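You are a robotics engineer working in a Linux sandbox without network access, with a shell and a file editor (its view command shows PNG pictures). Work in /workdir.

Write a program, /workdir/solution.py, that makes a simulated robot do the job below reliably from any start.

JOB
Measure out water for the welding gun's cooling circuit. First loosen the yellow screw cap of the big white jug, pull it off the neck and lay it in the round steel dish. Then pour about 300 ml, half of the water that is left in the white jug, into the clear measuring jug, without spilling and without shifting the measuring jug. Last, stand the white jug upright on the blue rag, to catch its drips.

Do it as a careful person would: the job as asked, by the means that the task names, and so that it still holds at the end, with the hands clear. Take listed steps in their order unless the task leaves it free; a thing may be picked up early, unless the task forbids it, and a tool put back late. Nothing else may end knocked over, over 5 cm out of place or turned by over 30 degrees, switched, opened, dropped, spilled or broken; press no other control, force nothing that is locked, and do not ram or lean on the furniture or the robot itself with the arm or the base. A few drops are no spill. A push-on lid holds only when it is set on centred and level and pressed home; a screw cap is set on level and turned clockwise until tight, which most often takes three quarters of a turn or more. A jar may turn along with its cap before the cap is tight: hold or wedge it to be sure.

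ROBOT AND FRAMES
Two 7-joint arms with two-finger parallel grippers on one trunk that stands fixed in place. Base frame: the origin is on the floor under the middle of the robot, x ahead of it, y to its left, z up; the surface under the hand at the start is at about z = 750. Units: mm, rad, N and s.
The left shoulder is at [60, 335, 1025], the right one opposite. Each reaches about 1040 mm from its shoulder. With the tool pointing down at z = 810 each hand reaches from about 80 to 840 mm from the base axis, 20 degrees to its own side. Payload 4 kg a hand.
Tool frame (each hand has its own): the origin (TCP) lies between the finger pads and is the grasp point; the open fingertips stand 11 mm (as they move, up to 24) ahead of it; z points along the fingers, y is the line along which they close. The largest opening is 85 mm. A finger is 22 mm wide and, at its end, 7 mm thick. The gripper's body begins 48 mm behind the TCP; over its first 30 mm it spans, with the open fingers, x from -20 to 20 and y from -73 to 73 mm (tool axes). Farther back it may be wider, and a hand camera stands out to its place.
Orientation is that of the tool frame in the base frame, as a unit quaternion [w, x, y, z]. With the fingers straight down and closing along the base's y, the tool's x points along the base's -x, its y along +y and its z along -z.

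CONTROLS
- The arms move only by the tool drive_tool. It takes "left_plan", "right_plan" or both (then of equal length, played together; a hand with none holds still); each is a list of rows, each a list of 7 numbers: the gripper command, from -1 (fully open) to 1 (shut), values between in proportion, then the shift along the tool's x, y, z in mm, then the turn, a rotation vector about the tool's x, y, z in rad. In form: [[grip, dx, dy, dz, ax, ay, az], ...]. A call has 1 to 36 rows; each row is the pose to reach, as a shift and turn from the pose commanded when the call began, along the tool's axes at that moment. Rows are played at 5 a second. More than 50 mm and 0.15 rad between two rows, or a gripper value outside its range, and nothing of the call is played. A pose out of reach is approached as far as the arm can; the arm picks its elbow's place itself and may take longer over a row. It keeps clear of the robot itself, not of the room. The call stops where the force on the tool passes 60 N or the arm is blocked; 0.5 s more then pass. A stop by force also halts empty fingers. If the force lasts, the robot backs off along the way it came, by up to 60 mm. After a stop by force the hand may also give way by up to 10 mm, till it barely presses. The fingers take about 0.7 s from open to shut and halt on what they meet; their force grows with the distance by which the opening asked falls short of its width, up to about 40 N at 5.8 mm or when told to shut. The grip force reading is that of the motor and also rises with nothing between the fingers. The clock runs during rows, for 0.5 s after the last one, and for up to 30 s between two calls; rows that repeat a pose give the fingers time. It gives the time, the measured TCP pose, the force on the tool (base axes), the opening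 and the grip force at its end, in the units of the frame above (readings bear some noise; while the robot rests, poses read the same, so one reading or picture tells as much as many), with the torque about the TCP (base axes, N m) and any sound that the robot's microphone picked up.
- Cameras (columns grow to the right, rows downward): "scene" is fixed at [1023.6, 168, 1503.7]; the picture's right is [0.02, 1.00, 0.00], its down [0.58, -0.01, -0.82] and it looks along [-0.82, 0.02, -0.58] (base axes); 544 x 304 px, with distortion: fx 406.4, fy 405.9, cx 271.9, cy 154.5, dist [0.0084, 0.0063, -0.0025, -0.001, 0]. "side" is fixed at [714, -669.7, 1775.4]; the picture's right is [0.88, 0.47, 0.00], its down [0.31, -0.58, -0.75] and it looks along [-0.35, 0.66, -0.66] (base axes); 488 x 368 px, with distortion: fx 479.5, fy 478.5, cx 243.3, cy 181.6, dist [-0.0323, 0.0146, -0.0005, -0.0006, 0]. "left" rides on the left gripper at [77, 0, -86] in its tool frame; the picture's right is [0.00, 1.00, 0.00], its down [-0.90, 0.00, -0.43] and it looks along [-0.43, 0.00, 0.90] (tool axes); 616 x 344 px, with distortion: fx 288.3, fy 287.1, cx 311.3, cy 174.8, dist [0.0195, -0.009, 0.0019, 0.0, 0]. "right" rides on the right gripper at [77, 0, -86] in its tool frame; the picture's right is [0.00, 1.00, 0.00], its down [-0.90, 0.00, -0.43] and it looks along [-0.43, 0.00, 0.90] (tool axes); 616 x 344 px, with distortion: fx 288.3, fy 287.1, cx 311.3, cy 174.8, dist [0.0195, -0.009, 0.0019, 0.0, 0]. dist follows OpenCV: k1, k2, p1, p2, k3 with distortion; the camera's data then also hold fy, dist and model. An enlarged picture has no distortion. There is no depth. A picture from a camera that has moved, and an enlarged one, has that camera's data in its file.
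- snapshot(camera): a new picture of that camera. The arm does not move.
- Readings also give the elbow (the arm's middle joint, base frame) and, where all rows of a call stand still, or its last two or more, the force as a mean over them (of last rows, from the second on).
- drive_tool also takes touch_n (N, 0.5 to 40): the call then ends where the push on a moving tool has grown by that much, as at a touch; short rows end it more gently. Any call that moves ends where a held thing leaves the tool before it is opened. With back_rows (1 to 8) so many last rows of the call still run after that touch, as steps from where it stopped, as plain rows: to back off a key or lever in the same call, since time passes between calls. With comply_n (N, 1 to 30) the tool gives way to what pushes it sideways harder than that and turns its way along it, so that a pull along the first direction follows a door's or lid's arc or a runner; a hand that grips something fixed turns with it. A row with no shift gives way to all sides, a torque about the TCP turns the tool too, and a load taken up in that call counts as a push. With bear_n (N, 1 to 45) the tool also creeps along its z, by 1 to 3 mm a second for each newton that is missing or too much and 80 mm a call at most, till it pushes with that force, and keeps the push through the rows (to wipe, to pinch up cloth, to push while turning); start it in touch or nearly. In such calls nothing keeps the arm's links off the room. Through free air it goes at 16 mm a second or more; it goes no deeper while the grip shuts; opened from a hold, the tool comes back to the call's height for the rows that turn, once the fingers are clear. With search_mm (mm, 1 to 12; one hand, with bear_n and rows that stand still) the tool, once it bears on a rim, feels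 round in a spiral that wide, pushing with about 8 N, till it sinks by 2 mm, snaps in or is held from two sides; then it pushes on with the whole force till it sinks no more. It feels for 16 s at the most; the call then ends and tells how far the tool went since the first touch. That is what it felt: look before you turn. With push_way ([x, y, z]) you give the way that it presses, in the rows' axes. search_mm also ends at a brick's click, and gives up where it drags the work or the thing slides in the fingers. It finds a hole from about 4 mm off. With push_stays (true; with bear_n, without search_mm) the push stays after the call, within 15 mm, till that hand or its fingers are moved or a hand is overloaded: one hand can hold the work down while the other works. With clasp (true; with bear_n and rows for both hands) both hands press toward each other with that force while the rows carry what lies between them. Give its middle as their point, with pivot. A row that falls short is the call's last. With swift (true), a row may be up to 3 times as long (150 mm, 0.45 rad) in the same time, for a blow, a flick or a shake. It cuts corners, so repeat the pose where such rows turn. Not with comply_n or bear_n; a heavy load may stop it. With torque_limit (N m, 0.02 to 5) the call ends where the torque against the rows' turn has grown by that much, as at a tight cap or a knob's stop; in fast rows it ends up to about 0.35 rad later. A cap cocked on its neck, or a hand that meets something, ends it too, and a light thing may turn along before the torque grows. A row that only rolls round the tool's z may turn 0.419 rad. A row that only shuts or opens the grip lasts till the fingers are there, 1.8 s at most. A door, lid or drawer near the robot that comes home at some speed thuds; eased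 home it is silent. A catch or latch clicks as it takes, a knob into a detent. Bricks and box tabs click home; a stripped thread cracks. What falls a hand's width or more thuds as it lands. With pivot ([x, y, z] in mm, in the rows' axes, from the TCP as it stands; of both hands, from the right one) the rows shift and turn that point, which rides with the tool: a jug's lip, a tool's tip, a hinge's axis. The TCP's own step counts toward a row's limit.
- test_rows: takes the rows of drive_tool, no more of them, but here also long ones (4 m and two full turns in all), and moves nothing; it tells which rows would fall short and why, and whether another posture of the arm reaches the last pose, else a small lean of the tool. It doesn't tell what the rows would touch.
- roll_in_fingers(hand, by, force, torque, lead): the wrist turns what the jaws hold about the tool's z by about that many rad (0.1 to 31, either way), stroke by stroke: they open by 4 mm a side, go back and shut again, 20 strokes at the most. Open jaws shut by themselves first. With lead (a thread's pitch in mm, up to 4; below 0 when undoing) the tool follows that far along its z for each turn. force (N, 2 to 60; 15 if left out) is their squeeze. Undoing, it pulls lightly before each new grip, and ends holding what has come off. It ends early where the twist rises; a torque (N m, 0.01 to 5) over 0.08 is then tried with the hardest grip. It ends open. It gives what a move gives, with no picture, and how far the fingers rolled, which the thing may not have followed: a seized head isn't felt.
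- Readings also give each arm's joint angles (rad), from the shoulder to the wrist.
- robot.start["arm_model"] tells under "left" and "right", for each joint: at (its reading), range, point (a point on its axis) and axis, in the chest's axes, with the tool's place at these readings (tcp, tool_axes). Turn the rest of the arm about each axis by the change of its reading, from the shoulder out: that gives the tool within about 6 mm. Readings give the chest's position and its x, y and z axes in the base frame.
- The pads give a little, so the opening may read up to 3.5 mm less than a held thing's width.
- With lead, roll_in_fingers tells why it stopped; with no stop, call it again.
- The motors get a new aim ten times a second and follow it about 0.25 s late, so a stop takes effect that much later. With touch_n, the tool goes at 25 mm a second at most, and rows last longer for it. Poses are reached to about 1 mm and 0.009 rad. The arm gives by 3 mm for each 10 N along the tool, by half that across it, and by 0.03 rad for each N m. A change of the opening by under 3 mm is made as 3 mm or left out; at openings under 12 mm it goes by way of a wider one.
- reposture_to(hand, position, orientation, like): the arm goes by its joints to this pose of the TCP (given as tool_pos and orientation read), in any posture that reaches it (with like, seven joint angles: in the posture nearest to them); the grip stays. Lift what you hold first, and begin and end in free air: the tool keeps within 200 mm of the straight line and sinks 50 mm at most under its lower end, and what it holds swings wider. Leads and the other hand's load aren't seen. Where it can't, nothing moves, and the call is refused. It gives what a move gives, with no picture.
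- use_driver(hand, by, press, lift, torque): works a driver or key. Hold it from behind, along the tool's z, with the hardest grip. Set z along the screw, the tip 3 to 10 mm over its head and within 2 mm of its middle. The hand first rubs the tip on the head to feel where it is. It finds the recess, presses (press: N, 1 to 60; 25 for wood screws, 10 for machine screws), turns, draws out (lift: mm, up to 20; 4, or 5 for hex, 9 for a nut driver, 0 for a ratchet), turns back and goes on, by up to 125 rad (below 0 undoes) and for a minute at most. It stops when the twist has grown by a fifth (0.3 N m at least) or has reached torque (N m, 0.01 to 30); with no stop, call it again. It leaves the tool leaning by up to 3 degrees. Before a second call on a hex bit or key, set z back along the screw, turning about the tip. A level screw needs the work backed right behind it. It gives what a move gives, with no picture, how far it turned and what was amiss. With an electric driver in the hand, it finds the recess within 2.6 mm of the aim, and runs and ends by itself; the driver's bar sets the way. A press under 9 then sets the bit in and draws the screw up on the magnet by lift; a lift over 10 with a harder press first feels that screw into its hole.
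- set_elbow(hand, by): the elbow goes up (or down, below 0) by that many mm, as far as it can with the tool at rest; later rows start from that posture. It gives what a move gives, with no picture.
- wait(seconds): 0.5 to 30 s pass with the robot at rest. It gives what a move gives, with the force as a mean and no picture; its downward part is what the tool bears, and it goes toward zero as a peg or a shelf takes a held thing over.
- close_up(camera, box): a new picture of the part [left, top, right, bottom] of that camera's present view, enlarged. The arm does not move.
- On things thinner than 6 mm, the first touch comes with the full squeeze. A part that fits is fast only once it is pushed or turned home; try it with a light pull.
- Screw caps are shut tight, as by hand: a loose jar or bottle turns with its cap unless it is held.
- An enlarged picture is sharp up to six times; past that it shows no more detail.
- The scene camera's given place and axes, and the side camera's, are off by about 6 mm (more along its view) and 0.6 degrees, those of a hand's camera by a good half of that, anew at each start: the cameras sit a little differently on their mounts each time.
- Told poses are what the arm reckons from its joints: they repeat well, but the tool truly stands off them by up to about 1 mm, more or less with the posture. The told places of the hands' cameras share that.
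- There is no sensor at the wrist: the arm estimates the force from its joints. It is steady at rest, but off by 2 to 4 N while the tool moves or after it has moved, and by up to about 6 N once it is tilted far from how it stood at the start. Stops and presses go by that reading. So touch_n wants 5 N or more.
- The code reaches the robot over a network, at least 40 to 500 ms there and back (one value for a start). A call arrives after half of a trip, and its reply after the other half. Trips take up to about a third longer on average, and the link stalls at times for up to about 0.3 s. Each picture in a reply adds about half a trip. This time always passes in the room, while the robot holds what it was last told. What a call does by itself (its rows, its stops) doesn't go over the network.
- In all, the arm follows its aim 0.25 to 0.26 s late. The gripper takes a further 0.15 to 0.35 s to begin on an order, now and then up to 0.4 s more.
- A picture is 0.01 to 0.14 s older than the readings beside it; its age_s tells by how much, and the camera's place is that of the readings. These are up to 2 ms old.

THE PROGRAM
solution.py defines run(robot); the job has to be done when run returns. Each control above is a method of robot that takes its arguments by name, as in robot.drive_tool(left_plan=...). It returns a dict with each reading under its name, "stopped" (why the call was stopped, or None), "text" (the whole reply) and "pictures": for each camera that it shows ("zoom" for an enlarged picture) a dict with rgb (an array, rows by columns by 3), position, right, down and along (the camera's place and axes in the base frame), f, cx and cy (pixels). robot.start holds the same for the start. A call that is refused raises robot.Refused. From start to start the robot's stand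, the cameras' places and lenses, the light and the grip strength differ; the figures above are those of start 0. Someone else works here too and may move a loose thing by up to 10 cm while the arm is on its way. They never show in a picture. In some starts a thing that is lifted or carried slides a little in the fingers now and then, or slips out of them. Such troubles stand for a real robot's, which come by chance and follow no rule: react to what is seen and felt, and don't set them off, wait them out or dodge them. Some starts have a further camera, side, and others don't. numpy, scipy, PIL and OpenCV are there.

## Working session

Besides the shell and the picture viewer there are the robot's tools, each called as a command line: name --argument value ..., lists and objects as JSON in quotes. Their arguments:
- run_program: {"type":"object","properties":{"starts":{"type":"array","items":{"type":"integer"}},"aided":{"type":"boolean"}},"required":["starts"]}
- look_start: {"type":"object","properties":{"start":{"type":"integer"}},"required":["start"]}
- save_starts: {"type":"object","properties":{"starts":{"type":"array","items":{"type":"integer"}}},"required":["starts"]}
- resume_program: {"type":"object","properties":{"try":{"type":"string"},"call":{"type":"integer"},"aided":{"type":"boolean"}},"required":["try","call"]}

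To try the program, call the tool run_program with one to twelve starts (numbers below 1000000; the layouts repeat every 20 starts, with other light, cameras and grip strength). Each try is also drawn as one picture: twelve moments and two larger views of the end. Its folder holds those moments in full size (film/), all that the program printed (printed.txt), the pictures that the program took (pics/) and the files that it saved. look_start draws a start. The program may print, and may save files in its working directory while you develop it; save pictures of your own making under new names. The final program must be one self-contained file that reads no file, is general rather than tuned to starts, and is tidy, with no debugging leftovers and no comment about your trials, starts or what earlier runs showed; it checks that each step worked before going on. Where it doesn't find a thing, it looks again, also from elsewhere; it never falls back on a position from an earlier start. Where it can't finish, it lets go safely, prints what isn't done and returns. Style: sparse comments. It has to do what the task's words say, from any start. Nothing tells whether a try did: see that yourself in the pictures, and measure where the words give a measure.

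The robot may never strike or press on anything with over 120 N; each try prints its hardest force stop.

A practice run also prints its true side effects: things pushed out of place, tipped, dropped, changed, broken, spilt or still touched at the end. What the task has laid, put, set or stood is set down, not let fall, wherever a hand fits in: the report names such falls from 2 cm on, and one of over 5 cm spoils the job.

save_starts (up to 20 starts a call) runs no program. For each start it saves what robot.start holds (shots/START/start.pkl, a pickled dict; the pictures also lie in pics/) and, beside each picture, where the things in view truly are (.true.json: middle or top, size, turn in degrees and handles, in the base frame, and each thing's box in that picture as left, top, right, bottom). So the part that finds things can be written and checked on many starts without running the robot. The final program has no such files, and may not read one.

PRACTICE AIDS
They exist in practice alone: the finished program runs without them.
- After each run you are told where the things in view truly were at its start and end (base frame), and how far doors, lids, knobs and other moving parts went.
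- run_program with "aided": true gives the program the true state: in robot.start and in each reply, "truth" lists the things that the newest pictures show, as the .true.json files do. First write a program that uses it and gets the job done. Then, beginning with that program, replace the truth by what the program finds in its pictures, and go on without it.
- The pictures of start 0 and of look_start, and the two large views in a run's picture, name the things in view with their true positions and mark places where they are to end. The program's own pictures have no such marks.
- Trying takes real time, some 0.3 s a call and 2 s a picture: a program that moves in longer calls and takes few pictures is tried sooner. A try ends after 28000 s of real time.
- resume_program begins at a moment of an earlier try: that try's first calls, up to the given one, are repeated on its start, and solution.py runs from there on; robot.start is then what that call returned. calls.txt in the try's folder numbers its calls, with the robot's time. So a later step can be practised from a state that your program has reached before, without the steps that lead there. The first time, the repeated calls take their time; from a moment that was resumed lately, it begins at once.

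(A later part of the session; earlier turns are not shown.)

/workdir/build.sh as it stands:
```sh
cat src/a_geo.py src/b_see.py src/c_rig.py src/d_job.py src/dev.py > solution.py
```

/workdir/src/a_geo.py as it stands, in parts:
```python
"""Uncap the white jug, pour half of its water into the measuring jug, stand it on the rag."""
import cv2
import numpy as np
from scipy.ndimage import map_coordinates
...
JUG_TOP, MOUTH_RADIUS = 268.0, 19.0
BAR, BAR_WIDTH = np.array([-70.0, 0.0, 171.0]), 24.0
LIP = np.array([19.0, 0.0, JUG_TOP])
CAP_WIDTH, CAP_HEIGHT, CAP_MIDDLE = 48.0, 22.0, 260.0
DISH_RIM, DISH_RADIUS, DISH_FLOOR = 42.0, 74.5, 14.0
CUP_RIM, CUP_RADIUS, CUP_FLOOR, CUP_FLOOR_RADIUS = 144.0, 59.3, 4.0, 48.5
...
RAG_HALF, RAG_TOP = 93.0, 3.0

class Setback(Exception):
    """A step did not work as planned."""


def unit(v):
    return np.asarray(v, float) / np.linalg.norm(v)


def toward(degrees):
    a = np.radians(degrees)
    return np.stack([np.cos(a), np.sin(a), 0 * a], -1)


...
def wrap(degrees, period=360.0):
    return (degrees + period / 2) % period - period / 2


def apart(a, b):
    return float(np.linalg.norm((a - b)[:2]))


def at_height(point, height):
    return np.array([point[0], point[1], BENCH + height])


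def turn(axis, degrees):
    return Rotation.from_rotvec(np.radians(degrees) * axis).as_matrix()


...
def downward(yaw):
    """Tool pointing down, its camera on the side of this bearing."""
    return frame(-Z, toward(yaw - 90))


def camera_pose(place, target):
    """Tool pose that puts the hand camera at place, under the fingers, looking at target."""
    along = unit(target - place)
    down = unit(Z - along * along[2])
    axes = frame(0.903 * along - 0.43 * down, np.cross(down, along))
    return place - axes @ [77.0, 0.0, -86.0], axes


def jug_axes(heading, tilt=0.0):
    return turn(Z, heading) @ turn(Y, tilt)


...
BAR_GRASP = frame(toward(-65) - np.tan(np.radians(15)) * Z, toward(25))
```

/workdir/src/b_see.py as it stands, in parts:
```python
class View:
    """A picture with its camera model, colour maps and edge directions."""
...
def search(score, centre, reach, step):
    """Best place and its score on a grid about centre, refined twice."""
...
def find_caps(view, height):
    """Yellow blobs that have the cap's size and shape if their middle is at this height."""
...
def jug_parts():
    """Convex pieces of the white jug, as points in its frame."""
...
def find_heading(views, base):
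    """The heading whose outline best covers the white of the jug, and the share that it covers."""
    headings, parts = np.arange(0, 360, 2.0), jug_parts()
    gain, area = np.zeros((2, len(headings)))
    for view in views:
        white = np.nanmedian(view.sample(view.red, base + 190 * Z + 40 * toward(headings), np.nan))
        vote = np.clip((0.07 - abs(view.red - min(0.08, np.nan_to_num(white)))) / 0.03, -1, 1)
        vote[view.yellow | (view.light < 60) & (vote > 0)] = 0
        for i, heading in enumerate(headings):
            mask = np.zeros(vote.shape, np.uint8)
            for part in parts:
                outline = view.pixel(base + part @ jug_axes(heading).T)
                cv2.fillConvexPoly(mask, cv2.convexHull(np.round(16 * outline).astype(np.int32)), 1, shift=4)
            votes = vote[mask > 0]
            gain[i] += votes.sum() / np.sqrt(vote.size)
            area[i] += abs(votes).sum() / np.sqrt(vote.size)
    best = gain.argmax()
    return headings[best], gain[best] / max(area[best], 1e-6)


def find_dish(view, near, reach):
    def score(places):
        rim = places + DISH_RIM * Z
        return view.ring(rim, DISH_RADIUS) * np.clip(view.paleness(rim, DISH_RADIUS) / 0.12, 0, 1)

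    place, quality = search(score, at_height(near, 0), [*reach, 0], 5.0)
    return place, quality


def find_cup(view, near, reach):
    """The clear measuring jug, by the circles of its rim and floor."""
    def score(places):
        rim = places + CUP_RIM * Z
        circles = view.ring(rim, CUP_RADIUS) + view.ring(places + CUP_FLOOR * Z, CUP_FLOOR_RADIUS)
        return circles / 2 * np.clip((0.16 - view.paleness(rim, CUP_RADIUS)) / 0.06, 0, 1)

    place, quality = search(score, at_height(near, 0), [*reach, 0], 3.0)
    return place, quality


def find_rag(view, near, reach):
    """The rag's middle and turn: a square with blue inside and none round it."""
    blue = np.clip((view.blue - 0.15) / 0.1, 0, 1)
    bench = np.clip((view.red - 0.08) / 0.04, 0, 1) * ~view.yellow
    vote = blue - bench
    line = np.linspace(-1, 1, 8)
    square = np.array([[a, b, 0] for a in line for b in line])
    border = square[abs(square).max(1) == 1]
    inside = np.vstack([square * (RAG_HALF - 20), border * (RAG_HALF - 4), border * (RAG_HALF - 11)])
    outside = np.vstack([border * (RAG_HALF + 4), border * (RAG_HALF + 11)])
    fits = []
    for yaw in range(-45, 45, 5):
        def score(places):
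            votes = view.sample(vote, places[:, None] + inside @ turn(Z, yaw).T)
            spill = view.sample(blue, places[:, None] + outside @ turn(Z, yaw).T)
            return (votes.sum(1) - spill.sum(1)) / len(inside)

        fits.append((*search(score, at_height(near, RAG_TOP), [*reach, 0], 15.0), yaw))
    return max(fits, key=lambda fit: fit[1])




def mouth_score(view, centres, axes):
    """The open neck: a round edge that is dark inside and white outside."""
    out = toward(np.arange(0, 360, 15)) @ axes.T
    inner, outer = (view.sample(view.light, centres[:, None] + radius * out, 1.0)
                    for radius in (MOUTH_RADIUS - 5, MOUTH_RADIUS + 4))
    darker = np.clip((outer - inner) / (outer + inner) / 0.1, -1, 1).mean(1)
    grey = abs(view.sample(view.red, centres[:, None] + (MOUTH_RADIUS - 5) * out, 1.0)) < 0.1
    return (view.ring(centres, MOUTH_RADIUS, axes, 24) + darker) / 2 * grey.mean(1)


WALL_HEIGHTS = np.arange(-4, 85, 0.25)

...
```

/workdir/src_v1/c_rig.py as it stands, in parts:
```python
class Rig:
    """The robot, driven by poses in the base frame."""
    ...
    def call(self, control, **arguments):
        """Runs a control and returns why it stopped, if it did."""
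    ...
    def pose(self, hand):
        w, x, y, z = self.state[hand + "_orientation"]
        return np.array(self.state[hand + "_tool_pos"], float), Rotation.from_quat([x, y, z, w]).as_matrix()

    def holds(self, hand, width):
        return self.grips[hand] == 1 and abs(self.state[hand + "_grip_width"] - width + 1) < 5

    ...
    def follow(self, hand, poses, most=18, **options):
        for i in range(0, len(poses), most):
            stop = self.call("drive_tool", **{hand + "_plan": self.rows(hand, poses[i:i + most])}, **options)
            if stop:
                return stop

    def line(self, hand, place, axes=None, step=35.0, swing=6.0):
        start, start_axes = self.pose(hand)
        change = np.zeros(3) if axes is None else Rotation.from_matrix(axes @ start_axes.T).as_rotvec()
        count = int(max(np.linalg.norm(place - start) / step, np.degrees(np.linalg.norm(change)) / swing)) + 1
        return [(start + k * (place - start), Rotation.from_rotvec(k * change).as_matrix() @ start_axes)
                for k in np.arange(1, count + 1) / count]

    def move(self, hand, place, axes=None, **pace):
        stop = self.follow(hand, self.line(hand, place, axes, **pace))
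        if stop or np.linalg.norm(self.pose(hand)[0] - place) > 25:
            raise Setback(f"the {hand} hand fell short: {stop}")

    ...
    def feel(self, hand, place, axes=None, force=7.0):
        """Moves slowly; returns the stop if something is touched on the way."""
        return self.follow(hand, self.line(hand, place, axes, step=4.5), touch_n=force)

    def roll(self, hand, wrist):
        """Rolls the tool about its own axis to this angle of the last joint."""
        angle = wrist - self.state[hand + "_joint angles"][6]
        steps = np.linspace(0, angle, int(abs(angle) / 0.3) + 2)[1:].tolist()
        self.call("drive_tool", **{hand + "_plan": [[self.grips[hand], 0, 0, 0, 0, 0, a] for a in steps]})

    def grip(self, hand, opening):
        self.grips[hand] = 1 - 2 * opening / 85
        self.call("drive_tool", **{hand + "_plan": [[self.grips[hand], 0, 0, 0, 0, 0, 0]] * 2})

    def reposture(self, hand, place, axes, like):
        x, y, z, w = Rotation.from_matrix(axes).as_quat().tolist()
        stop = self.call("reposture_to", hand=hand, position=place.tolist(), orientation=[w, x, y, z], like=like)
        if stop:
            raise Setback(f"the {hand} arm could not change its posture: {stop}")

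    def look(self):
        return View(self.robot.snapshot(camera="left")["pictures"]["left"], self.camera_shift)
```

```bash
cd /workdir; python3 - <<'E'
s=open('src/a_geo.py').read()
s=s.replace('import cv2\n','from collections import namedtuple\n\nimport cv2\n')
s=s.replace('np.array([-70.0, 0.0, 171.0])','np.array([-70.0, 0.0, 160.0])')
s=s.replace('LIP = np.array([19.0, 0.0, JUG_TOP])','LIP = np.array([MOUTH_RADIUS, 0.0, JUG_TOP])\n# The water in ml that the jug keeps at a tilt in degrees.\nTILTS = np.array([95, 99, 103, 107, 111, 115, 119, 123, 127, 131, 135.0])\nKEPT = np.array([1227, 1007, 782, 568, 423, 325, 252, 197, 153, 117, 90.0])')
s=s.replace('''class Setback''','''Sighting = namedtuple("Sighting", "place quality heading", defaults=[0.0])


class Setback''')
open('src/a_geo.py','w').write(s)

s=open('src/b_see.py').read()
s=s.replace('''    place, quality = search(score, at_height(near, 0), [*reach, 0], 5.0)
    return place, quality
''','''    return Sighting(*search(score, at_height(near, 0), [*reach, 0], 5.0))
''')
s=s.replace('''    place, quality = search(score, at_height(near, 0), [*reach, 0], 3.0)
    return place, quality
''','''    return Sighting(*search(score, at_height(near, 0), [*reach, 0], 3.0))
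''')
s=s.replace('''        fits.append((*search(score, at_height(near, RAG_TOP), [*reach, 0], 15.0), yaw))
    return max(fits, key=lambda fit: fit[1])
''','''        fits.append(Sighting(*search(score, at_height(near, RAG_TOP), [*reach, 0], 15.0), yaw))
    return max(fits, key=lambda fit: fit.quality)
''')
m=s[s.index('def mouth_score'):s.index('WALL_HEIGHTS = ')]
s=s.replace(m,'')
s=s.replace('def find_dish',m+'''def jug_under(view, tops):
    """The standing white jug, if one of these places is its top."""
    found = [Sighting(None, -1.0)]
    for top in tops:
        heading, quality = find_heading([view], at_height(top, 0))
        found.append(Sighting(at_height(top, 0), quality, heading))
    return max(found, key=lambda sighting: sighting.quality)


def within(places, near, reach):
    return [place for place in places if (abs(place[:2] - near[:2]) < reach).all()]


def find_capped_jug(view, near, reach):
    return jug_under(view, within(find_caps(view, CAP_MIDDLE), near, reach))


def find_open_jug(view, near, reach):
    top, quality = search(lambda places: mouth_score(view, places, np.eye(3)),
                          at_height(near, JUG_TOP), [*reach, 0], 3.0)
    return jug_under(view, [top] if quality > 0.5 else [])


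def find_loose_cap(view, near, reach):
    caps = within(find_caps(view, CAP_HEIGHT / 2), near, reach)
    return Sighting(caps[0], 1.0) if caps else Sighting(None, -1.0)


def find_dish''')
s=s.replace("headings, parts = np.arange(0, 360, 2.0), jug_parts()","headings, parts = np.arange(0, 360, 1.5), jug_parts()")
open('src/b_see.py','w').write(s)
E
cat > src/d_job.py <<'E'


LOOKOUTS = np.array([[480, 200, 1200], [460, 380, 1200], [470, 40, 1170], [560, 200, 1170], [380, 200, 1200]], float)
RIGHT_SHOULDER, RIGHT_REST = np.array([60.0, -335.0, 1025.0]), np.array([470.0, -240.0, 1130.0])
WORK_AREA, NEARBY = (np.array([450.0, 250.0]), (240, 550)), (130, 130)
FINDERS = {"capped jug": (find_capped_jug, 0.6), "open jug": (find_open_jug, 0.6), "cap": (find_loose_cap, 0.5),
           "dish": (find_dish, 0.6), "measuring jug": (find_cup, 0.5), "rag": (find_rag, 0.6)}
GRASP_HEADING, CAP_GRIP, CARRY, SAFE_TILT = 150.0, CAP_MIDDLE + 7, 355.0, 80.0
ASKED = 300.0


class Job:
    def __init__(self, robot):
        self.rig = Rig(robot)
        self.seen = {}
        self.bar, self.grasp = BAR, BAR_GRASP
        self.heading, self.tilt = GRASP_HEADING, 0.0
        self.empty, self.level, self.target = None, 0.0, ASKED

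    def place(self, name):
        return self.seen[name].place

    def spot(self, name, view, anywhere=False, least=None):
        """Notes where this picture shows the thing; false if it does not."""
        finder, sure = FINDERS[name]
        found = finder(view, *(WORK_AREA if anywhere else (self.place(name), NEARBY)))
        LOG('spot', name, found)
        if found.quality < (least or sure):
            return False
        self.seen[name] = found
        return True

    def survey(self, *names):
        """Looks over the bench from one place after another until all these things are found."""
        self.rig.rise("left", 330)
        for place in LOOKOUTS:
            self.rig.move("left", place, downward(0))
            view = self.rig.look()
            names = [name for name in names if not self.spot(name, view, anywhere=True)]
            if not names:
                return
        raise Setback("not to be seen: " + ", ".join(names))

    def look_down_on(self, name, height):
        """Brings the left hand right over a thing and returns its picture from there."""
        for _ in range(3):
            expected = self.place(name)
            self.rig.rise("left", height)
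            self.rig.move("left", at_height(expected, height), downward(0))
            view = self.rig.look()
            if not self.spot(name, view):
                self.survey(name)
            elif apart(self.place(name), expected) < 40:
                return view
        raise Setback(f"the {name} is not where it was seen")

    def make_ready(self):
        rig = self.rig
        rig.move("right", np.array([420.0, -220.0, 1190.0]))
        rig.reposture("right", RIGHT_REST, jug_axes(GRASP_HEADING) @ BAR_GRASP, [-0.5, 0.5, 0, 1.8, -1.1, 1.6, -0.8])
        rig.reposture("left", LOOKOUTS[0], downward(0), [0.3, 0.4, 0, 0.9, 0, 1.9, -0.3])

    def cap_below(self, place, height, yaw):
        self.rig.move("left", at_height(place, height), downward(yaw), swing=8)
        view = self.rig.look()
        caps = within(find_caps(view, CAP_MIDDLE), place, 25)
        if not caps:
            raise Setback("the white jug is not where it was seen")
        return caps[0], view

    def take_cap(self):
        """Grips the cap and turns the jug by it, till the handle faces the right hand."""
        rig = self.rig
        self.survey("capped jug", "dish", "measuring jug", "rag")
        jug, _, heading = self.seen["capped jug"]
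        swing = wrap(GRASP_HEADING - heading)
        yaw = wrap(heading - 60 + swing / 2, 180) - 30 - swing / 2
        other = yaw + (90 if yaw < -30 else -90)
        rig.move("left", at_height(jug, 380), downward(yaw))

        # Seen from two sides, the cap shows how the camera sits on its mount.
        (first, _), (second, across), (third, view) = (
            self.cap_below(jug, CAP_MIDDLE + 56, angle) for angle in (yaw, other, yaw))
        error = np.linalg.solve((downward(other) - downward(yaw))[:2, :2], (third - second)[:2])
        error = downward(yaw)[:, :2] @ error
        if apart(first, third) > 3 or np.linalg.norm(error) > 25:
            raise Setback("the white jug has moved")
        shift = view.axes @ error
        rig.camera_shift = rig.camera_shift + shift
        for picture in (across, view):
            picture.place += shift @ picture.axes
        jug = at_height(third + error, 0)
        heading = find_heading([across, view], jug)[0]
        LOG('calibrated', error, 'jug', jug, 'heading', heading)

        rig.move("left", at_height(jug, CAP_MIDDLE + 50), downward(yaw))
        touched = rig.feel("left", at_height(jug, CAP_GRIP), downward(yaw))
        LOG('at cap', touched)
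        if touched or not within(find_caps(rig.look(), CAP_MIDDLE), jug, 8):
            raise Setback("the white jug has moved")
        rig.grip("left", 0)
        if not rig.holds("left", CAP_WIDTH):
            raise Setback("the cap is not in the hand")
        rig.move("left", at_height(jug, CAP_GRIP), downward(yaw + wrap(GRASP_HEADING - heading)), swing=4)
        heading, quality = find_heading([rig.look()], jug)
        LOG('heading after turn', heading, quality)
        if abs(wrap(heading - GRASP_HEADING)) > 10:
            raise Setback("the white jug did not turn along")
        return jug

    def take_bar(self, jug, heading):
        rig = self.rig
        self.bar, self.grasp, self.heading, self.tilt = BAR, BAR_GRASP, heading, 0.0
        bar, axes = self.holding(jug, jug_axes(heading))
        way = unit(axes[:, 2] * [1, 1, 0])
        rig.grips["right"] = 0.05
        rig.move("right", bar - 130 * way, axes)
        rig.move("right", bar - 65 * way, axes, step=15)
        if rig.feel("right", bar + 2 * way, axes, force=8):
            raise Setback("the fingers met the jug before its handle")
        rig.grip("right", 0)
        LOG('bar')
        if not rig.holds("right", BAR_WIDTH):
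            raise Setback("the handle is not in the hand")

    def leave_bar(self):
        rig = self.rig
        rig.grip("right", 42)
        place, axes = rig.pose("right")
        way = unit(axes[:, 2] * [1, 1, 0])
        if rig.feel("right", place - 50 * way):
            raise Setback("the fingers are caught in the handle")
        rig.move("right", place - 130 * way + 30 * Z)

    def undo_cap(self):
        rig = self.rig
        self.take_bar(self.take_cap(), GRASP_HEADING)
        for _ in range(3):
            stop = rig.call("roll_in_fingers", hand="left", by=-12, force=30, torque=2.0, lead=-3)
            LOG('roll', stop)
            if stop and "come off" in stop:
                rig.grip("left", 0)
                return
        raise Setback("the cap does not come off")

    def lay_cap(self):
        rig = self.rig
        cup = self.place("measuring jug")
        rig.move("left", at_height(rig.pose("left")[0], 330), step=12)
        LOG('cap off')
        rig.roll("left", -0.5)
        rig.move("left", at_height(cup + [130, -100, 0], 300), downward(0))
        rig.move("left", at_height(cup + [130, 100, 0], 270), downward(0))
        self.look_down_on("dish", 250)
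        dish = self.place("dish")
        rig.move("left", at_height(dish, 85), downward(0), step=25)
        if not self.spot("dish", rig.look(), least=0.3) or apart(self.place("dish"), dish) > 20:
            raise Setback("the dish has moved")
        LOG('touch', rig.feel("left", at_height(dish, 20), downward(0), force=6), rig.pose("left")[0])
        rig.grip("left", 70)
        rig.rise("left", 150)
        rig.grips["left"] = -1.0
        view = self.look_down_on("dish", 250)
        if not within(find_caps(view, DISH_FLOOR + CAP_HEIGHT / 2), self.place("dish"), 45):
            raise Setback("the cap is not in the dish")

    def holding(self, origin, axes):
        """The right hand's pose when the jug has this one."""
        return origin + axes @ self.bar, axes @ self.grasp

    def held_mouth(self):
        place, axes = self.rig.pose("right")
        axes = axes @ self.grasp.T
        return place + axes @ (JUG_TOP * Z - self.bar), axes

    def pouring(self, tilt, margin=0.0):
        """The right hand's pose with the lip over the measuring jug."""
        axes = jug_axes(self.heading, tilt)
        height = CUP_RIM + margin + np.interp(tilt, [80, 90, 100, 115, 130], [105, 90, 74, 56, 46])
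        lip = at_height(self.place("measuring jug") - 8 * toward(self.heading), height)
        return self.holding(lip - axes @ LIP, axes)

    def carry(self, poses):
        stop = self.rig.follow("right", poses)
        if stop or not self.rig.holds("right", BAR_WIDTH) or np.linalg.norm(self.rig.pose("right")[0] - poses[-1][0]) > 20:
            raise Setback(f"the white jug could not be carried: {stop}")

    def tip(self, tilt, margin=0.0, pace=3.0):
        """Tilts the jug about its lip."""
        tilts = np.linspace(self.tilt, tilt, int(abs(tilt - self.tilt) / pace) + 2)[1:]
        self.tilt = tilt
        self.carry([self.pouring(angle, margin) for angle in tilts])

    def watch(self, height=250):
        cup = self.place("measuring jug")
        self.rig.move("left", *camera_pose(cup + 320 * toward(self.heading - 38) + height * Z, cup + 150 * Z))
        return self.rig.look()

    def gauge_hold(self, views):
        """Learns from the mouth's place how the jug has slid and sagged in the fingers."""
        expected, axes = self.held_mouth()
        mouth, quality = search(lambda places: sum(mouth_score(view, places, axes) for view in views) / len(views),
                                expected, (42, 42, 42), 3.0)
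        if quality < 0.55:
            raise Setback("the white jug's mouth is not to be seen")
        place, axes = self.rig.pose("right")
        ahead, aside, up = BAR_GRASP @ axes.T @ (mouth - place)
        rise = np.sqrt(max(ahead ** 2 + up ** 2 - BAR[0] ** 2, 0))
        sag = np.degrees(np.arctan2(ahead, up) - np.arctan2(-BAR[0], rise))
        self.bar, self.grasp = np.array([BAR[0], -aside, JUG_TOP - rise]), turn(Y, -sag) @ BAR_GRASP
        LOG('gauge', mouth, quality, 'off', mouth - expected, 'bar', self.bar, 'sag', sag)

    def bring_jug(self):
        """Lifts the jug, tilts it short of pouring and brings its mouth over the measuring jug."""
        rig = self.rig
        self.look_down_on("measuring jug", 330)
        # The farther the measuring jug stands, the more the jug points away, to spare the shoulder.
        self.heading = np.clip(160 - 0.26 * (apart(self.place("measuring jug"), RIGHT_SHOULDER) - 785), 135, 165)
        self.watch(400)
        start = rig.pose("right")[0]
        self.carry(rig.line("right", start + 30 * Z, step=8))
        LOG('lifted 30')
        self.carry(rig.line("right", at_height(start, CARRY), step=15))
        LOG('lifted')
        self.carry(rig.line("right", at_height(start, CARRY), jug_axes(self.heading, SAFE_TILT) @ BAR_GRASP, swing=3))
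        self.tilt = SAFE_TILT
        LOG('tilted')
        self.spot("measuring jug", rig.look(), least=0.35)
        self.carry(rig.line("right", *self.pouring(88, 25), step=15, swing=2))
        self.tilt = 88.0
        LOG('over cup', rig.pose("right")[0] - self.pouring(88, 25)[0], rig.state['right_joint angles'])
        views = [rig.look(), self.watch()]
        self.gauge_hold(views)
        self.spot("measuring jug", views[1], least=0.3)
        self.carry(rig.line("right", *self.pouring(90), step=8, swing=2))
        self.tilt = 90.0
        self.tip(96, pace=1.5)
        view = rig.look()
        expected, axes = self.held_mouth()
        mouth, quality = search(lambda places: mouth_score(view, places, axes), expected, (18, 18, 18), 3.0)
        LOG('check', view.axes @ (mouth - expected), quality, rig.state['right_joint angles'])
        self.tip(SAFE_TILT, margin=20)

    def rag_seen(self, least):
        rag = self.place("rag")
        self.rig.move("left", *camera_pose(rag + [0, 350, 320], rag + 40 * Z))
        if not self.spot("rag", self.rig.look(), least=least):
            raise Setback("the rag is not to be seen")
        return np.clip(170 + wrap(self.seen["rag"].heading - 170, 90), 150, 180)

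    def stand_jug(self):
        rig = self.rig

        def over(heading, height):
            return self.holding(self.place("rag") + height * Z, jug_axes(heading))

        self.bar, self.grasp = BAR, BAR_GRASP
        place = rig.pose("right")[0]
        goal, axes = over(170, CARRY - BAR[2])
        self.carry(rig.line("right", at_height(place + 170 * unit(goal - place), CARRY), step=20))
        self.carry(rig.line("right", goal, axes, step=20, swing=4))
        LOG('upright')
        rig.rise("left", 300)
        heading = self.rag_seen(0.6)
        self.carry(rig.line("right", *over(heading, 165), step=20, swing=3))
        self.carry(rig.line("right", *over(heading, 60), step=15))
        heading = self.rag_seen(0.25)
        LOG('touch', rig.feel("right", *over(heading, -10), force=8), rig.pose("right")[0])
        self.leave_bar()
        self.seen["open jug"] = self.seen["rag"]
        view = self.look_down_on("open jug", 420)
        self.spot("rag", view, least=0.2)


def run(robot):
    job = Job(robot)
    for step in (job.make_ready, job.undo_cap, job.lay_cap, job.bring_jug, job.stand_jug):
        for _ in range(3):
            try:
                step()
                break
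            except Setback as e:
                LOG('SETBACK', step.__name__, e)
                if step == job.undo_cap and job.rig.grips["right"] == -1:
                    job.rig.grip("left", 85)
                    continue
                job.rig.call("wait", seconds=2)
                for cam in robot.start["pictures"]:
                    SHOW(robot.snapshot(camera=cam))
                return
E
cat > src/dev.py <<'E'


import pickle
np.set_printoptions(precision=1, suppress=True, linewidth=200)
_rig, _last, _looks = [], {}, []
_init, _look, _call = Rig.__init__, Rig.look, Rig.call
def _jug(t, axes0):
    from scipy.optimize import least_squares
    c, h = np.array(t['centre'], float), np.array(t['handles'][0], float)
    def f(w):
        A = Rotation.from_rotvec(w).as_matrix() @ axes0
        return np.r_[A @ [-70, 0, 37] - (h - c), 1.5 * (np.degrees(np.arccos(np.clip(A[2, 2], -1, 1))) - t['tilt']), 3 * w]
    A = Rotation.from_rotvec(least_squares(f, np.ones(3) * 1e-3).x).as_matrix() @ axes0
    return c + 134 * A[:, 2], A
def SHOW(r):
    out = []
    for t in r.get('truth', []):
        v = ([round(c) for c in t['centre']], t.get('yaw'), t.get('tilt'))
        old = _last.get(t['name'])
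        if old is None or max(abs(a - b) for a, b in zip(old[0], v[0])) > 2 or (old[2] or 0) != (v[2] or 0):
            _last[t['name']] = v
            s = f"{t['name'][:5]}{v[0]}{v[1]},{v[2]}"
            rig = _rig[0]
            if t['name'].startswith('deio') and rig.grips['right'] == 1:
                p, R = rig.pose('right'); A0 = R @ BAR_GRASP.T
                m, A = _jug(t, A0)
                s += f" (mouth {m.round()} in hand {(A0.T @ (m - p) + BAR).round()} rot {np.degrees(Rotation.from_matrix(A0.T @ A).as_rotvec()).round()})"
            if t['name'] == 'lid' and rig.grips['left'] == 1:
                p, R = rig.pose('left'); s += f" (in hand {(R.T @ (np.array(t['centre']) - p)).round()})"
            out.append(s)
    if out: print('        T', r['clock'], ' '.join(out))
def _i(self, robot):
    _init(self, robot); _rig.append(self)
def _l(self):
    r = self.robot.snapshot(camera="left")
    SHOW(r)
    _looks.append(dict(clock=r['clock'], shift=self.camera_shift, truth=r.get('truth'), right=self.pose('right'), left=self.pose('left')))
    pickle.dump(_looks, open('looks.pkl', 'wb'))
    return View(r["pictures"]["left"], self.camera_shift)
def _c(self, control, **a):
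    s = _call(self, control, **a)
    if s: print('      stop', control, self.state['clock'], s)
    if 'keys' not in _last and control == 'drive_tool':
        _last['keys'] = 1; print('pictures in a move:', type(self.state.get('pictures')), list(self.state.get('pictures', [])))
    for l in self.state['text'].split('\n'):
        if 'sound' in l.lower() or 'heard' in l.lower(): print('      sound', self.state['clock'], l[:200])
    SHOW(self.state)
    return s
Rig.__init__, Rig.look, Rig.call = _i, _l, _c
def LOG(*a):
    s = _rig[0].state
    print(s['clock'], *a, '| w', s['left_grip_width'], s['right_grip_width'], s['right_grip_force'], 'FR', s['right_wrist_force'])
E
cat > pr.py <<'E'
import sys,re,glob
for d in sys.argv[1:]:
  for f in sorted(glob.glob(f'runs/{d}/printed.txt')):
    print('=====',f)
    for l in open(f):
        l=l.rstrip()
        l=re.sub(r'(\d\.\d\d)\d+',r'\1',l).replace('array','').replace('np.float64','').replace('None,None','').replace('Sighting(place=','').replace('quality=','').replace('heading=','')
        l=l.replace('the force on the tool changed by as much as was asked; the commanded pose now lies on the row\'s line, as far along as the tool got','TOUCH')
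        l=re.sub(r' +',' ',l)
        print(l[:260])
E
sh build.sh; python3 -c "import solution"
```

```text
(no output)
```

run_program --starts '[2,3]' --aided true

```text
start 2: the program crashed; ended at 25 s after 5 calls; force stops 0; side effects: none; picture: runs/012_start2/film.png
truly, at the start (base frame, mm): deionised water jug middle [400.0, 100.0, 884.0], turned -90.0 degrees; measuring jug middle [395.0, 380.0, 822.0], turned 0.0 degrees; shop rag middle [363.0, -142.0, 753.0], its own corners [[266.0, -48.0, 753.0], [267.0, -233.0, 753.0], [453.0, -233.0, 755.0], [453.0, -48.0, 753.0]], 100% lying open; lid middle [400.0, 100.0, 1010.0], turned -90.0 degrees; marker pen middle [518.0, -140.0, 759.0], turned -95.0 degrees; reinforcing bracket middle [560.0, 42.0, 775.0], turned -83.0 degrees; worn electrode cap middle [580.0, -35.0, 761.0], turned -90.0 degrees; worn electrode cap middle [580.0, -125.0, 761.0], turned -90.0 degrees; reinforcing bracket middle [556.0, 114.0, 775.0], turned -88.0 degrees; worn electrode cap middle [600.0, -80.0, 761.0], turned -90.0 degrees
truly, at the end (base frame, mm): deionised water jug middle [400.0, 100.0, 884.0], turned -90.0 degrees; measuring jug middle [395.0, 380.0, 822.0], turned 0.0 degrees; shop rag middle [363.0, -142.0, 753.0], its own corners [[266.0, -48.0, 753.0], [267.0, -233.0, 753.0], [453.0, -233.0, 755.0], [453.0, -48.0, 753.0]], 100% lying open; lid middle [400.0, 100.0, 1010.0], turned -90.0 degrees; marker pen middle [518.0, -140.0, 759.0], turned -95.0 degrees; worn electrode cap middle [580.0, -125.0, 761.0], turned -90.0 degrees; clamp switch middle [391.0, -530.0, 839.0], turned to 0.0 degrees (shut 0.0, open 60.0); worn electrode cap middle [600.0, -80.0, 761.0], turned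 -90.0 degrees; worn electrode cap middle [580.0, -35.0, 761.0], turned -90.0 degrees; reinforcing bracket middle [560.0, 186.0, 775.0], turned -96.0 degrees; blue reset button middle [305.0, -530.0, 834.0], slid to -0.0 (shut 0.0, open 4.0); reinforcing bracket middle [556.0, 258.0, 775.0], turned -86.0 degrees
truly, parts that move: clamp switch turns from 0 (shut) to 60 (open) degrees: 0 at the start, 0 to 0 on the way, 0 at the end; blue reset button slides from 0 (shut) to 4 (open) mm: -0 at the start, -0 to -0 on the way, -0 at the end
pictures in a move: <class 'dict'> []
        T 2.0 deion[400, 100, 884]-90.0,0 measu[395, 380, 822]0.0,0 shop [363, -142, 753]None,None lid[400, 100, 1010]-90.0,0 marke[518, -140, 759]-95.0,0
        T 13.7 worn [580, -125, 761]-90.0,0 clamp[391, -530, 839]None,None worn [600, -80, 761]-90.0,0 worn [580, -35, 761]-90.0,0 blue [305, -530, 834]None,None
        T 23.4 worn [580, -125, 761]-90.0,0 worn [600, -80, 761]-90.0,0 worn [580, -35, 761]-90.0,0 reinf[560, 186, 775]-96.0,0 reinf[556, 258, 775]-86.0,0
        T 24.4 worn [580, -125, 761]-90.0,0 worn [600, -80, 761]-90.0,0 worn [580, -35, 761]-90.0,0 reinf[560, 186, 775]-96.0,0 reinf[556, 258, 775]-86.0,0
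Traceback (most recent call last):
  File "solution.py", line 663, in run
    step()
    ~~~~^^
  File "solution.py", line 520, in undo_cap
    self.take_bar(self.take_cap(), GRASP_HEADING)
                  ~~~~~~~~~~~~~^^
  File "solution.py", line 457, in take_cap
    self.survey("capped jug", "dish", "measuring jug", "rag")
    ~~~~~~~~~~~^^^^^^^^^^^^^^^^^^^^^^^^^^^^^^^^^^^^^^^^^^^^^^
  File "solution.py", line 421, in survey
    view = self.rig.look()
  File "solution.py", line 709, in _l
    SHOW(r)
    ~~~~^^^
  File "solution.py", line 704, in SHOW
    if out: print('        T', r['clock'], ' '.join(out))
                               ~^^^^^^^^^
KeyError: 'clock'

start 3: the program crashed; ended at 22 s after 5 calls; force stops 0; side effects: none; picture: runs/012_start3/film.png
truly, at the start (base frame, mm): deionised water jug middle [450.0, 150.0, 884.0], turned -90.0 degrees; measuring jug middle [445.0, 430.0, 822.0], turned 0.0 degrees; shop rag middle [413.0, -92.0, 753.0], its own corners [[316.0, 2.0, 753.0], [317.0, -183.0, 753.0], [503.0, -183.0, 755.0], [503.0, 2.0, 753.0]], 100% lying open; lid middle [450.0, 150.0, 1010.0], turned -90.0 degrees; wire brush middle [575.0, 520.0, 770.0], turned -86.0 degrees; parts dish middle [420.0, 630.0, 771.0], turned -90.0 degrees; reinforcing bracket middle [606.0, 308.0, 775.0], turned -86.0 degrees; marker pen middle [568.0, -90.0, 759.0], turned -95.0 degrees; worn electrode cap middle [630.0, 15.0, 761.0], turned -90.0 degrees; reinforcing bracket middle [610.0, 92.0, 775.0], turned -83.0 degrees
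truly, at the end (base frame, mm): deionised water jug middle [450.0, 150.0, 884.0], turned -90.0 degrees; measuring jug middle [445.0, 430.0, 822.0], turned 0.0 degrees; shop rag middle [413.0, -92.0, 753.0], its own corners [[316.0, 2.0, 753.0], [317.0, -183.0, 753.0], [503.0, -183.0, 755.0], [503.0, 2.0, 753.0]], 100% lying open; lid middle [450.0, 150.0, 1010.0], turned -90.0 degrees; clamp switch middle [441.0, -480.0, 839.0], turned to 0.0 degrees (shut 0.0, open 60.0); blue reset button middle [355.0, -480.0, 834.0], slid to -0.0 (shut 0.0, open 4.0); marker pen middle [568.0, -90.0, 759.0], turned -95.0 degrees; weld switch middle [441.0, -555.0, 839.0], turned to 0.0 degrees (shut 0.0, open 60.0); worn electrode cap middle [630.0, -75.0, 761.0], turned -90.0 degrees; zero count button middle [355.0, -555.0, 834.0], slid to -0.0 (shut 0.0, open 4.0)
truly, parts that move: clamp switch turns from 0 (shut) to 60 (open) degrees: 0 at the start, 0 to 0 on the way, 0 at the end; blue reset button slides from 0 (shut) to 4 (open) mm: -0 at the start, -0 to -0 on the way, -0 at the end; weld switch turns from 0 (shut) to 60 (open) degrees: 0 at the start, 0 to 0 on the way, 0 at the end; zero count button slides from 0 (shut) to 4 (open) mm: -0 at the start, -0 to -0 on the way, -0 at the end
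pictures in a move: <class 'dict'> []
        T 2.1 deion[450, 150, 884]-90.0,0 measu[445, 430, 822]0.0,0 shop [413, -92, 753]None,None lid[450, 150, 1010]-90.0,0 wire [575, 520, 770]-86.0,0 parts[420, 630, 771]-90.0,0 reinf[606, 308, 775]-86.0,0 clamp[441, -480, 839]None,None blue [355, -480, 834]None,None
        T 13.5 marke[568, -90, 759]-95.0,0 weld [441, -555, 839]None,None worn [630, -75, 761]-90.0,0 zero [355, -555, 834]None,None
Traceback (most recent call last):
  File "solution.py", line 663, in run
    step()
    ~~~~^^
  File "solution.py", line 520, in undo_cap
    self.take_bar(self.take_cap(), GRASP_HEADING)
                  ~~~~~~~~~~~~~^^
  File "solution.py", line 457, in take_cap
    self.survey("capped jug", "dish", "measuring jug", "rag")
    ~~~~~~~~~~~^^^^^^^^^^^^^^^^^^^^^^^^^^^^^^^^^^^^^^^^^^^^^^
  File "solution.py", line 421, in survey
    view = self.rig.look()
  File "solution.py", line 710, in _l
    _looks.append(dict(clock=r['clock'], shift=self.camera_shift, truth=r.get('truth'), right=self.pose('right'), left=self.pose('left')))
                             ~^^^^^^^^^
KeyError: 'clock'
```

```bash
cd /workdir; python3 - <<'E'
s=open('src/dev.py').read()
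s=s.replace("print('        T', r['clock'], ' '.join(out))","print('        T', _rig[0].state['clock'], ' '.join(out))")
s=s.replace("clock=r['clock'], shift","clock=self.state['clock'], shift")
s=s.replace("        v = ([round(c)","        if t['name'][:5] not in ('deion', 'measu', 'shop ', 'lid', 'parts', 'wire '): continue\n        v = ([round(c)")
s=s.replace("""    if 'keys' not in _last and control == 'drive_tool':
        _last['keys'] = 1; print('pictures in a move:', type(self.state.get('pictures')), list(self.state.get('pictures', [])))
""","")
open('src/dev.py','w').write(s)
E
sh build.sh; python3 -c "import solution"
```

```text
(no output)
```

run_program --starts '[2,3]' --aided true

```text
start 2: the program ran to its end; ended at 206 s after 75 calls; force stops 0; side effects: none; picture: runs/013_start2/film.png
truly, at the start (base frame, mm): deionised water jug middle [400.0, 100.0, 884.0], turned -90.0 degrees; measuring jug middle [395.0, 380.0, 822.0], turned 0.0 degrees; shop rag middle [363.0, -142.0, 753.0], its own corners [[266.0, -48.0, 753.0], [267.0, -233.0, 753.0], [453.0, -233.0, 755.0], [453.0, -48.0, 753.0]], 100% lying open; lid middle [400.0, 100.0, 1010.0], turned -90.0 degrees; marker pen middle [518.0, -140.0, 759.0], turned -95.0 degrees; reinforcing bracket middle [560.0, 42.0, 775.0], turned -83.0 degrees; worn electrode cap middle [580.0, -35.0, 761.0], turned -90.0 degrees; worn electrode cap middle [580.0, -125.0, 761.0], turned -90.0 degrees; reinforcing bracket middle [556.0, 114.0, 775.0], turned -88.0 degrees; worn electrode cap middle [600.0, -80.0, 761.0], turned -90.0 degrees
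truly, at the end (base frame, mm): deionised water jug middle [370.0, -156.0, 888.0], turned 2.0 degrees; measuring jug middle [395.0, 380.0, 822.0], turned 0.0 degrees; shop rag middle [360.0, -142.0, 753.0], its own corners [[267.0, -45.0, 753.0], [261.0, -230.0, 753.0], [447.0, -236.0, 755.0], [453.0, -51.0, 753.0]], 100% lying open; marker pen middle [518.0, -140.0, 759.0], turned -95.0 degrees; worn electrode cap middle [580.0, -125.0, 761.0], turned -90.0 degrees; worn electrode cap middle [600.0, -80.0, 761.0], turned -90.0 degrees; worn electrode cap middle [580.0, -35.0, 761.0], turned -90.0 degrees; clamp switch middle [391.0, -530.0, 839.0], turned to 0.0 degrees (shut 0.0, open 60.0); blue reset button middle [305.0, -530.0, 834.0], slid to -0.0 (shut 0.0, open 4.0); reinforcing bracket middle [560.0, 42.0, 775.0], turned -83.0 degrees; weld switch middle [391.0, -605.0, 839.0], turned to 0.0 degrees (shut 0.0, open 60.0); zero count button middle [305.0, -605.0, 834.0], slid to -0.0 (shut 0.0, open 4.0); reinforcing bracket middle [556.0, 114.0, 775.0], turned -88.0 degrees; program dial middle [391.0, -680.0, 839.0], turned to 0.0 degrees (shut 0.0, open 90.0)
truly, parts that move: clamp switch turns from 0 (shut) to 60 (open) degrees: 0 at the start, 0 to 0 on the way, 0 at the end; blue reset button slides from 0 (shut) to 4 (open) mm: -0 at the start, -0 to -0 on the way, -0 at the end; blue air valve turns from 0 (shut) to 90 (open) degrees: 0 at the start, 0 to 0 on the way, 0 at the end; yellow toggle lever turns from 0 (shut) to 60 (open) degrees: -0.1 at the start, -0.1 to -0.1 on the way, -0.1 at the end; weld switch turns from 0 (shut) to 60 (open) degrees: 0 at the start, 0 to 0 on the way, 0 at the end; zero count button slides from 0 (shut)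 to 4 (open) mm: -0 at the start, -0 to -0 on the way, -0 at the end; program dial turns from 0 (shut) to 90 (open) degrees: 0 at the start, 0 to 0 on the way, 0 at the end
t measuring jug Sighting(place=array([381.3, 379.7, 750. ]), quality=0.48651691048373913, heading=0.0) | w 85.3 24.1 34.2 FR [-1.2, -1.6, -7.4]
        T 159.2 deion[488, 344, 1005]60.0,90 (mouth [ 369.  405. 1006.] in hand [  1.  -9. 265.] rot [8. 1. 1.])
        T 161.9 deion[484, 347, 1005]127.0,95 (mouth [360. 396. 993.] in hand [  0.   4. 266.] rot [2. 1. 4.])
161.9 check [ 1.4 -0.   1. ] 0.8954268828451339 [1.484, 0.703, 0.609, 1.503, -2.644, 0.159, 0.888] | w 85.3 24.1 33.8 FR [-4.6, -0.6, -8.5]
        T 164.5 deion[489, 345, 1021]-2.0,79 (mouth [ 364.  386. 1046.] in hand [ -0.  11. 266.] rot [-1.  1.  5.])
        T 167.9 deion[472, 176, 1035]-2.0,79 (mouth [ 346.  213. 1060.] in hand [ -1.  16. 266.] rot [-3.  1.  6.])
        T 173.0 deion[370, -116, 1070]-8.0,11 (mouth [ 349. -101. 1202.] in hand [  0.  -1. 265.] rot [4. 1. 2.])
        T 174.3 deion[361, -150, 1079]-7.0,3 (mouth [ 360. -143. 1213.] in hand [  0.   1. 265.] rot [3. 1. 3.])
174.3 upright | w 85.3 24.1 33.6 FR [-1.2, 0.7, -6.5]
180.1 spot rag Sighting(place=array([ 363.3, -140. ,  753. ]), quality=0.9578990340232849, heading=0) | w 85.3 24.1 33.6 FR [-1.1, 0.1, -6.6]
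        T 183.1 deion[367, -148, 1047]3.0,3 (mouth [ 363. -154. 1181.] in hand [  1.  13. 264.] rot [-2.  2.  6.])
        T 185.3 deion[366, -149, 943]3.0,4 (mouth [ 361. -141. 1077.] in hand [  2.   0. 264.] rot [3. 2. 2.])
187.0 spot rag Sighting(place=array([ 363.3, -140. ,  753. ]), quality=0.5882855653762817, heading=0) | w 85.3 24.1 33.6 FR [-1.3, 0.4, -5.6]
      stop drive_tool 191.4 stopped in row 15 (right hand): the force on the tool changed by as much as was asked; the commanded pose now lies on the row's line, as far along as the tool got
        T 191.4 deion[367, -149, 890]3.0,4 (mouth [ 363. -141. 1024.] in hand [  2.   0. 263.] rot [3. 2. 3.]) shop [360, -142, 753]None,None
191.4 touch stopped in row 15 (right hand): the force on the tool changed by as much as was asked; the commanded pose now lies on the row's line, as far along as the tool got [ 434.1 -141.   919.5] | w 85.3 24.1 33.8 FR [-0.7, 0.9, -3.4]
        T 193.0 deion[368, -157, 888]1.0,1
        T 196.2 deion[370, -156, 888]2.0,0
205.0 spot open jug Sighting(place=array([ 376. , -155.3,  750. ]), quality=np.float64(0.9243598341575933), heading=np.float64(183.0)) | w 85.3 42.3 0.1 FR [-0.8, 0.5, 3.9]
205.0 spot rag Sighting(place=array([ 356.7, -140. ,  753. ]), quality=0.19881671667099, heading=-5) | w 85.3 42.3 0.1 FR [-0.8, 0.5, 3.9]

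start 3: the program ran to its end; ended at 179 s after 73 calls; force stops 0; side effects: none; picture: runs/013_start3/film.png
truly, at the start (base frame, mm): deionised water jug middle [450.0, 150.0, 884.0], turned -90.0 degrees; measuring jug middle [445.0, 430.0, 822.0], turned 0.0 degrees; shop rag middle [413.0, -92.0, 753.0], its own corners [[316.0, 2.0, 753.0], [317.0, -183.0, 753.0], [503.0, -183.0, 755.0], [503.0, 2.0, 753.0]], 100% lying open; lid middle [450.0, 150.0, 1010.0], turned -90.0 degrees; wire brush middle [575.0, 520.0, 770.0], turned -86.0 degrees; parts dish middle [420.0, 630.0, 771.0], turned -90.0 degrees; reinforcing bracket middle [606.0, 308.0, 775.0], turned -86.0 degrees; marker pen middle [568.0, -90.0, 759.0], turned -95.0 degrees; worn electrode cap middle [630.0, 15.0, 761.0], turned -90.0 degrees; reinforcing bracket middle [610.0, 92.0, 775.0], turned -83.0 degrees
truly, at the end (base frame, mm): deionised water jug middle [419.0, -101.0, 888.0], turned 2.0 degrees; measuring jug middle [445.0, 430.0, 822.0], turned 0.0 degrees; shop rag middle [409.0, -91.0, 753.0], its own corners [[313.0, 4.0, 753.0], [313.0, -182.0, 753.0], [499.0, -182.0, 755.0], [499.0, 3.0, 753.0]], 100% lying open; marker pen middle [568.0, -90.0, 759.0], turned -95.0 degrees; worn electrode cap middle [630.0, -75.0, 761.0], turned -90.0 degrees; worn electrode cap middle [650.0, -30.0, 761.0], turned -90.0 degrees; worn electrode cap middle [630.0, 15.0, 761.0], turned -90.0 degrees; clamp switch middle [441.0, -480.0, 839.0], turned to 0.0 degrees (shut 0.0, open 60.0); blue reset button middle [355.0, -480.0, 834.0], slid to -0.0 (shut 0.0, open 4.0); reinforcing bracket middle [610.0, 92.0, 775.0], turned -83.0 degrees; weld switch middle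 [441.0, -555.0, 839.0], turned to 0.0 degrees (shut 0.0, open 60.0); zero count button middle [355.0, -555.0, 834.0], slid to -0.0 (shut 0.0, open 4.0); reinforcing bracket middle [606.0, 164.0, 775.0], turned -88.0 degrees; program dial middle [441.0, -630.0, 839.0], turned to 0.0 degrees (shut 0.0, open 90.0)
truly, parts that move: clamp switch turns from 0 (shut) to 60 (open) degrees: 0 at the start, 0 to 0 on the way, 0 at the end; blue reset button slides from 0 (shut) to 4 (open) mm: -0 at the start, -0 to -0 on the way, -0 at the end; weld switch turns from 0 (shut) to 60 (open) degrees: 0 at the start, 0 to 0 on the way, 0 at the end; zero count button slides from 0 (shut) to 4 (open) mm: -0 at the start, -0 to -0 on the way, -0 at the end; blue air valve turns from 0 (shut) to 90 (open) degrees: 0 at the start, 0 to 0 on the way, 0 at the end; program dial turns from 0 (shut) to 90 (open) degrees: 0 at the start, 0 to 0 on the way, 0 at the end
5.6]
136.3 spot measuring jug Sighting(place=array([426.3, 437. , 750. ]), quality=0.488982033804946, heading=0.0) | w 85.3 24.1 35.9 FR [-1.2, 1.8, -5.6]
        T 139.3 deion[526, 357, 1006]85.0,92 (mouth [ 424.  444. 1001.] in hand [ -1.   2. 266.] rot [3. 2. 2.])
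        T 140.8 deion[523, 360, 1011]127.0,98 (mouth [417. 439. 992.] in hand [ -2.  10. 266.] rot [-0.  1.  4.])
140.8 check [  0.5  -5.3 -17. ] 0.8578032950729526 [1.573, 0.895, 0.757, 1.19, -2.548, -0.251, 0.536] | w 85.3 24.1 35.8 FR [-0.6, 0.7, -5.9]
        T 142.9 deion[527, 356, 1021]-18.0,82 (mouth [ 427.  444. 1040.] in hand [ -1.  -0. 266.] rot [4. 1. 3.])
        T 145.5 deion[514, 187, 1035]-18.0,82 (mouth [ 412.  272. 1054.] in hand [ -1.   2. 266.] rot [3. 1. 2.])
        T 150.4 deion[431, -47, 1063]-12.0,18 (mouth [ 395.  -26. 1190.] in hand [  0.   3. 265.] rot [2. 2. 3.])
        T 151.9 deion[416, -103, 1079]-8.0,3 (mouth [ 414.  -96. 1213.] in hand [ -0.   1. 265.] rot [3. 2. 2.])
151.9 upright | w 85.3 24.1 35.8 FR [-1.8, 0.2, -7.4]
157.3 spot rag Sighting(place=array([411.7, -86.7, 753. ]), quality=0.9727855920791626, heading=0) | w 85.3 24.1 35.4 FR [-2.6, 0.0, -7.4]
        T 158.8 deion[415, -95, 1049]2.0,3 (mouth [ 411.  -89. 1183.] in hand [  1.   3. 265.] rot [3. 2. 3.])
        T 160.8 deion[417, -96, 944]2.0,4 (mouth [ 413. -105. 1078.] in hand [ -1.  17. 264.] rot [-4.  2.  6.])
162.5 spot rag Sighting(place=array([411.7, -86.7, 753. ]), quality=0.6003174185752869, heading=0) | w 85.3 24.1 36.1 FR [-2.4, 0.6, -8.9]
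      stop drive_tool 166.2 stopped in row 15 (right hand): the force on the tool changed by as much as was asked; the commanded pose now lies on the row's line, as far along as the tool got
        T 166.2 deion[416, -95, 890]2.0,3 (mouth [ 414.  -88. 1024.] in hand [  1.   2. 265.] rot [3. 2. 2.]) shop [409, -91, 753]None,None
166.2 touch stopped in row 15 (right hand): the force on the tool changed by as much as was asked; the commanded pose now lies on the row's line, as far along as the tool got [482.5 -87.  917.9] | w 85.3 24.1 36.0 FR [-3.6, 0.4, -5.5]
        T 167.6 deion[416, -101, 888]2.0,1
        T 171.3 deion[419, -101, 888]2.0,0
178.5 spot open jug Sighting(place=array([ 426.3, -101. ,  750. ]), quality=np.float64(0.9608202777963926), heading=np.float64(181.5)) | w 85.3 42.0 0.2 FR [-2.5, 0.0, -0.6]
178.5 spot rag Sighting(place=array([415. , -91.7, 753. ]), quality=0.18762758374214172, heading=0) | w 85.3 42.0 0.2 FR [-2.5, 0.0, -0.6]
```

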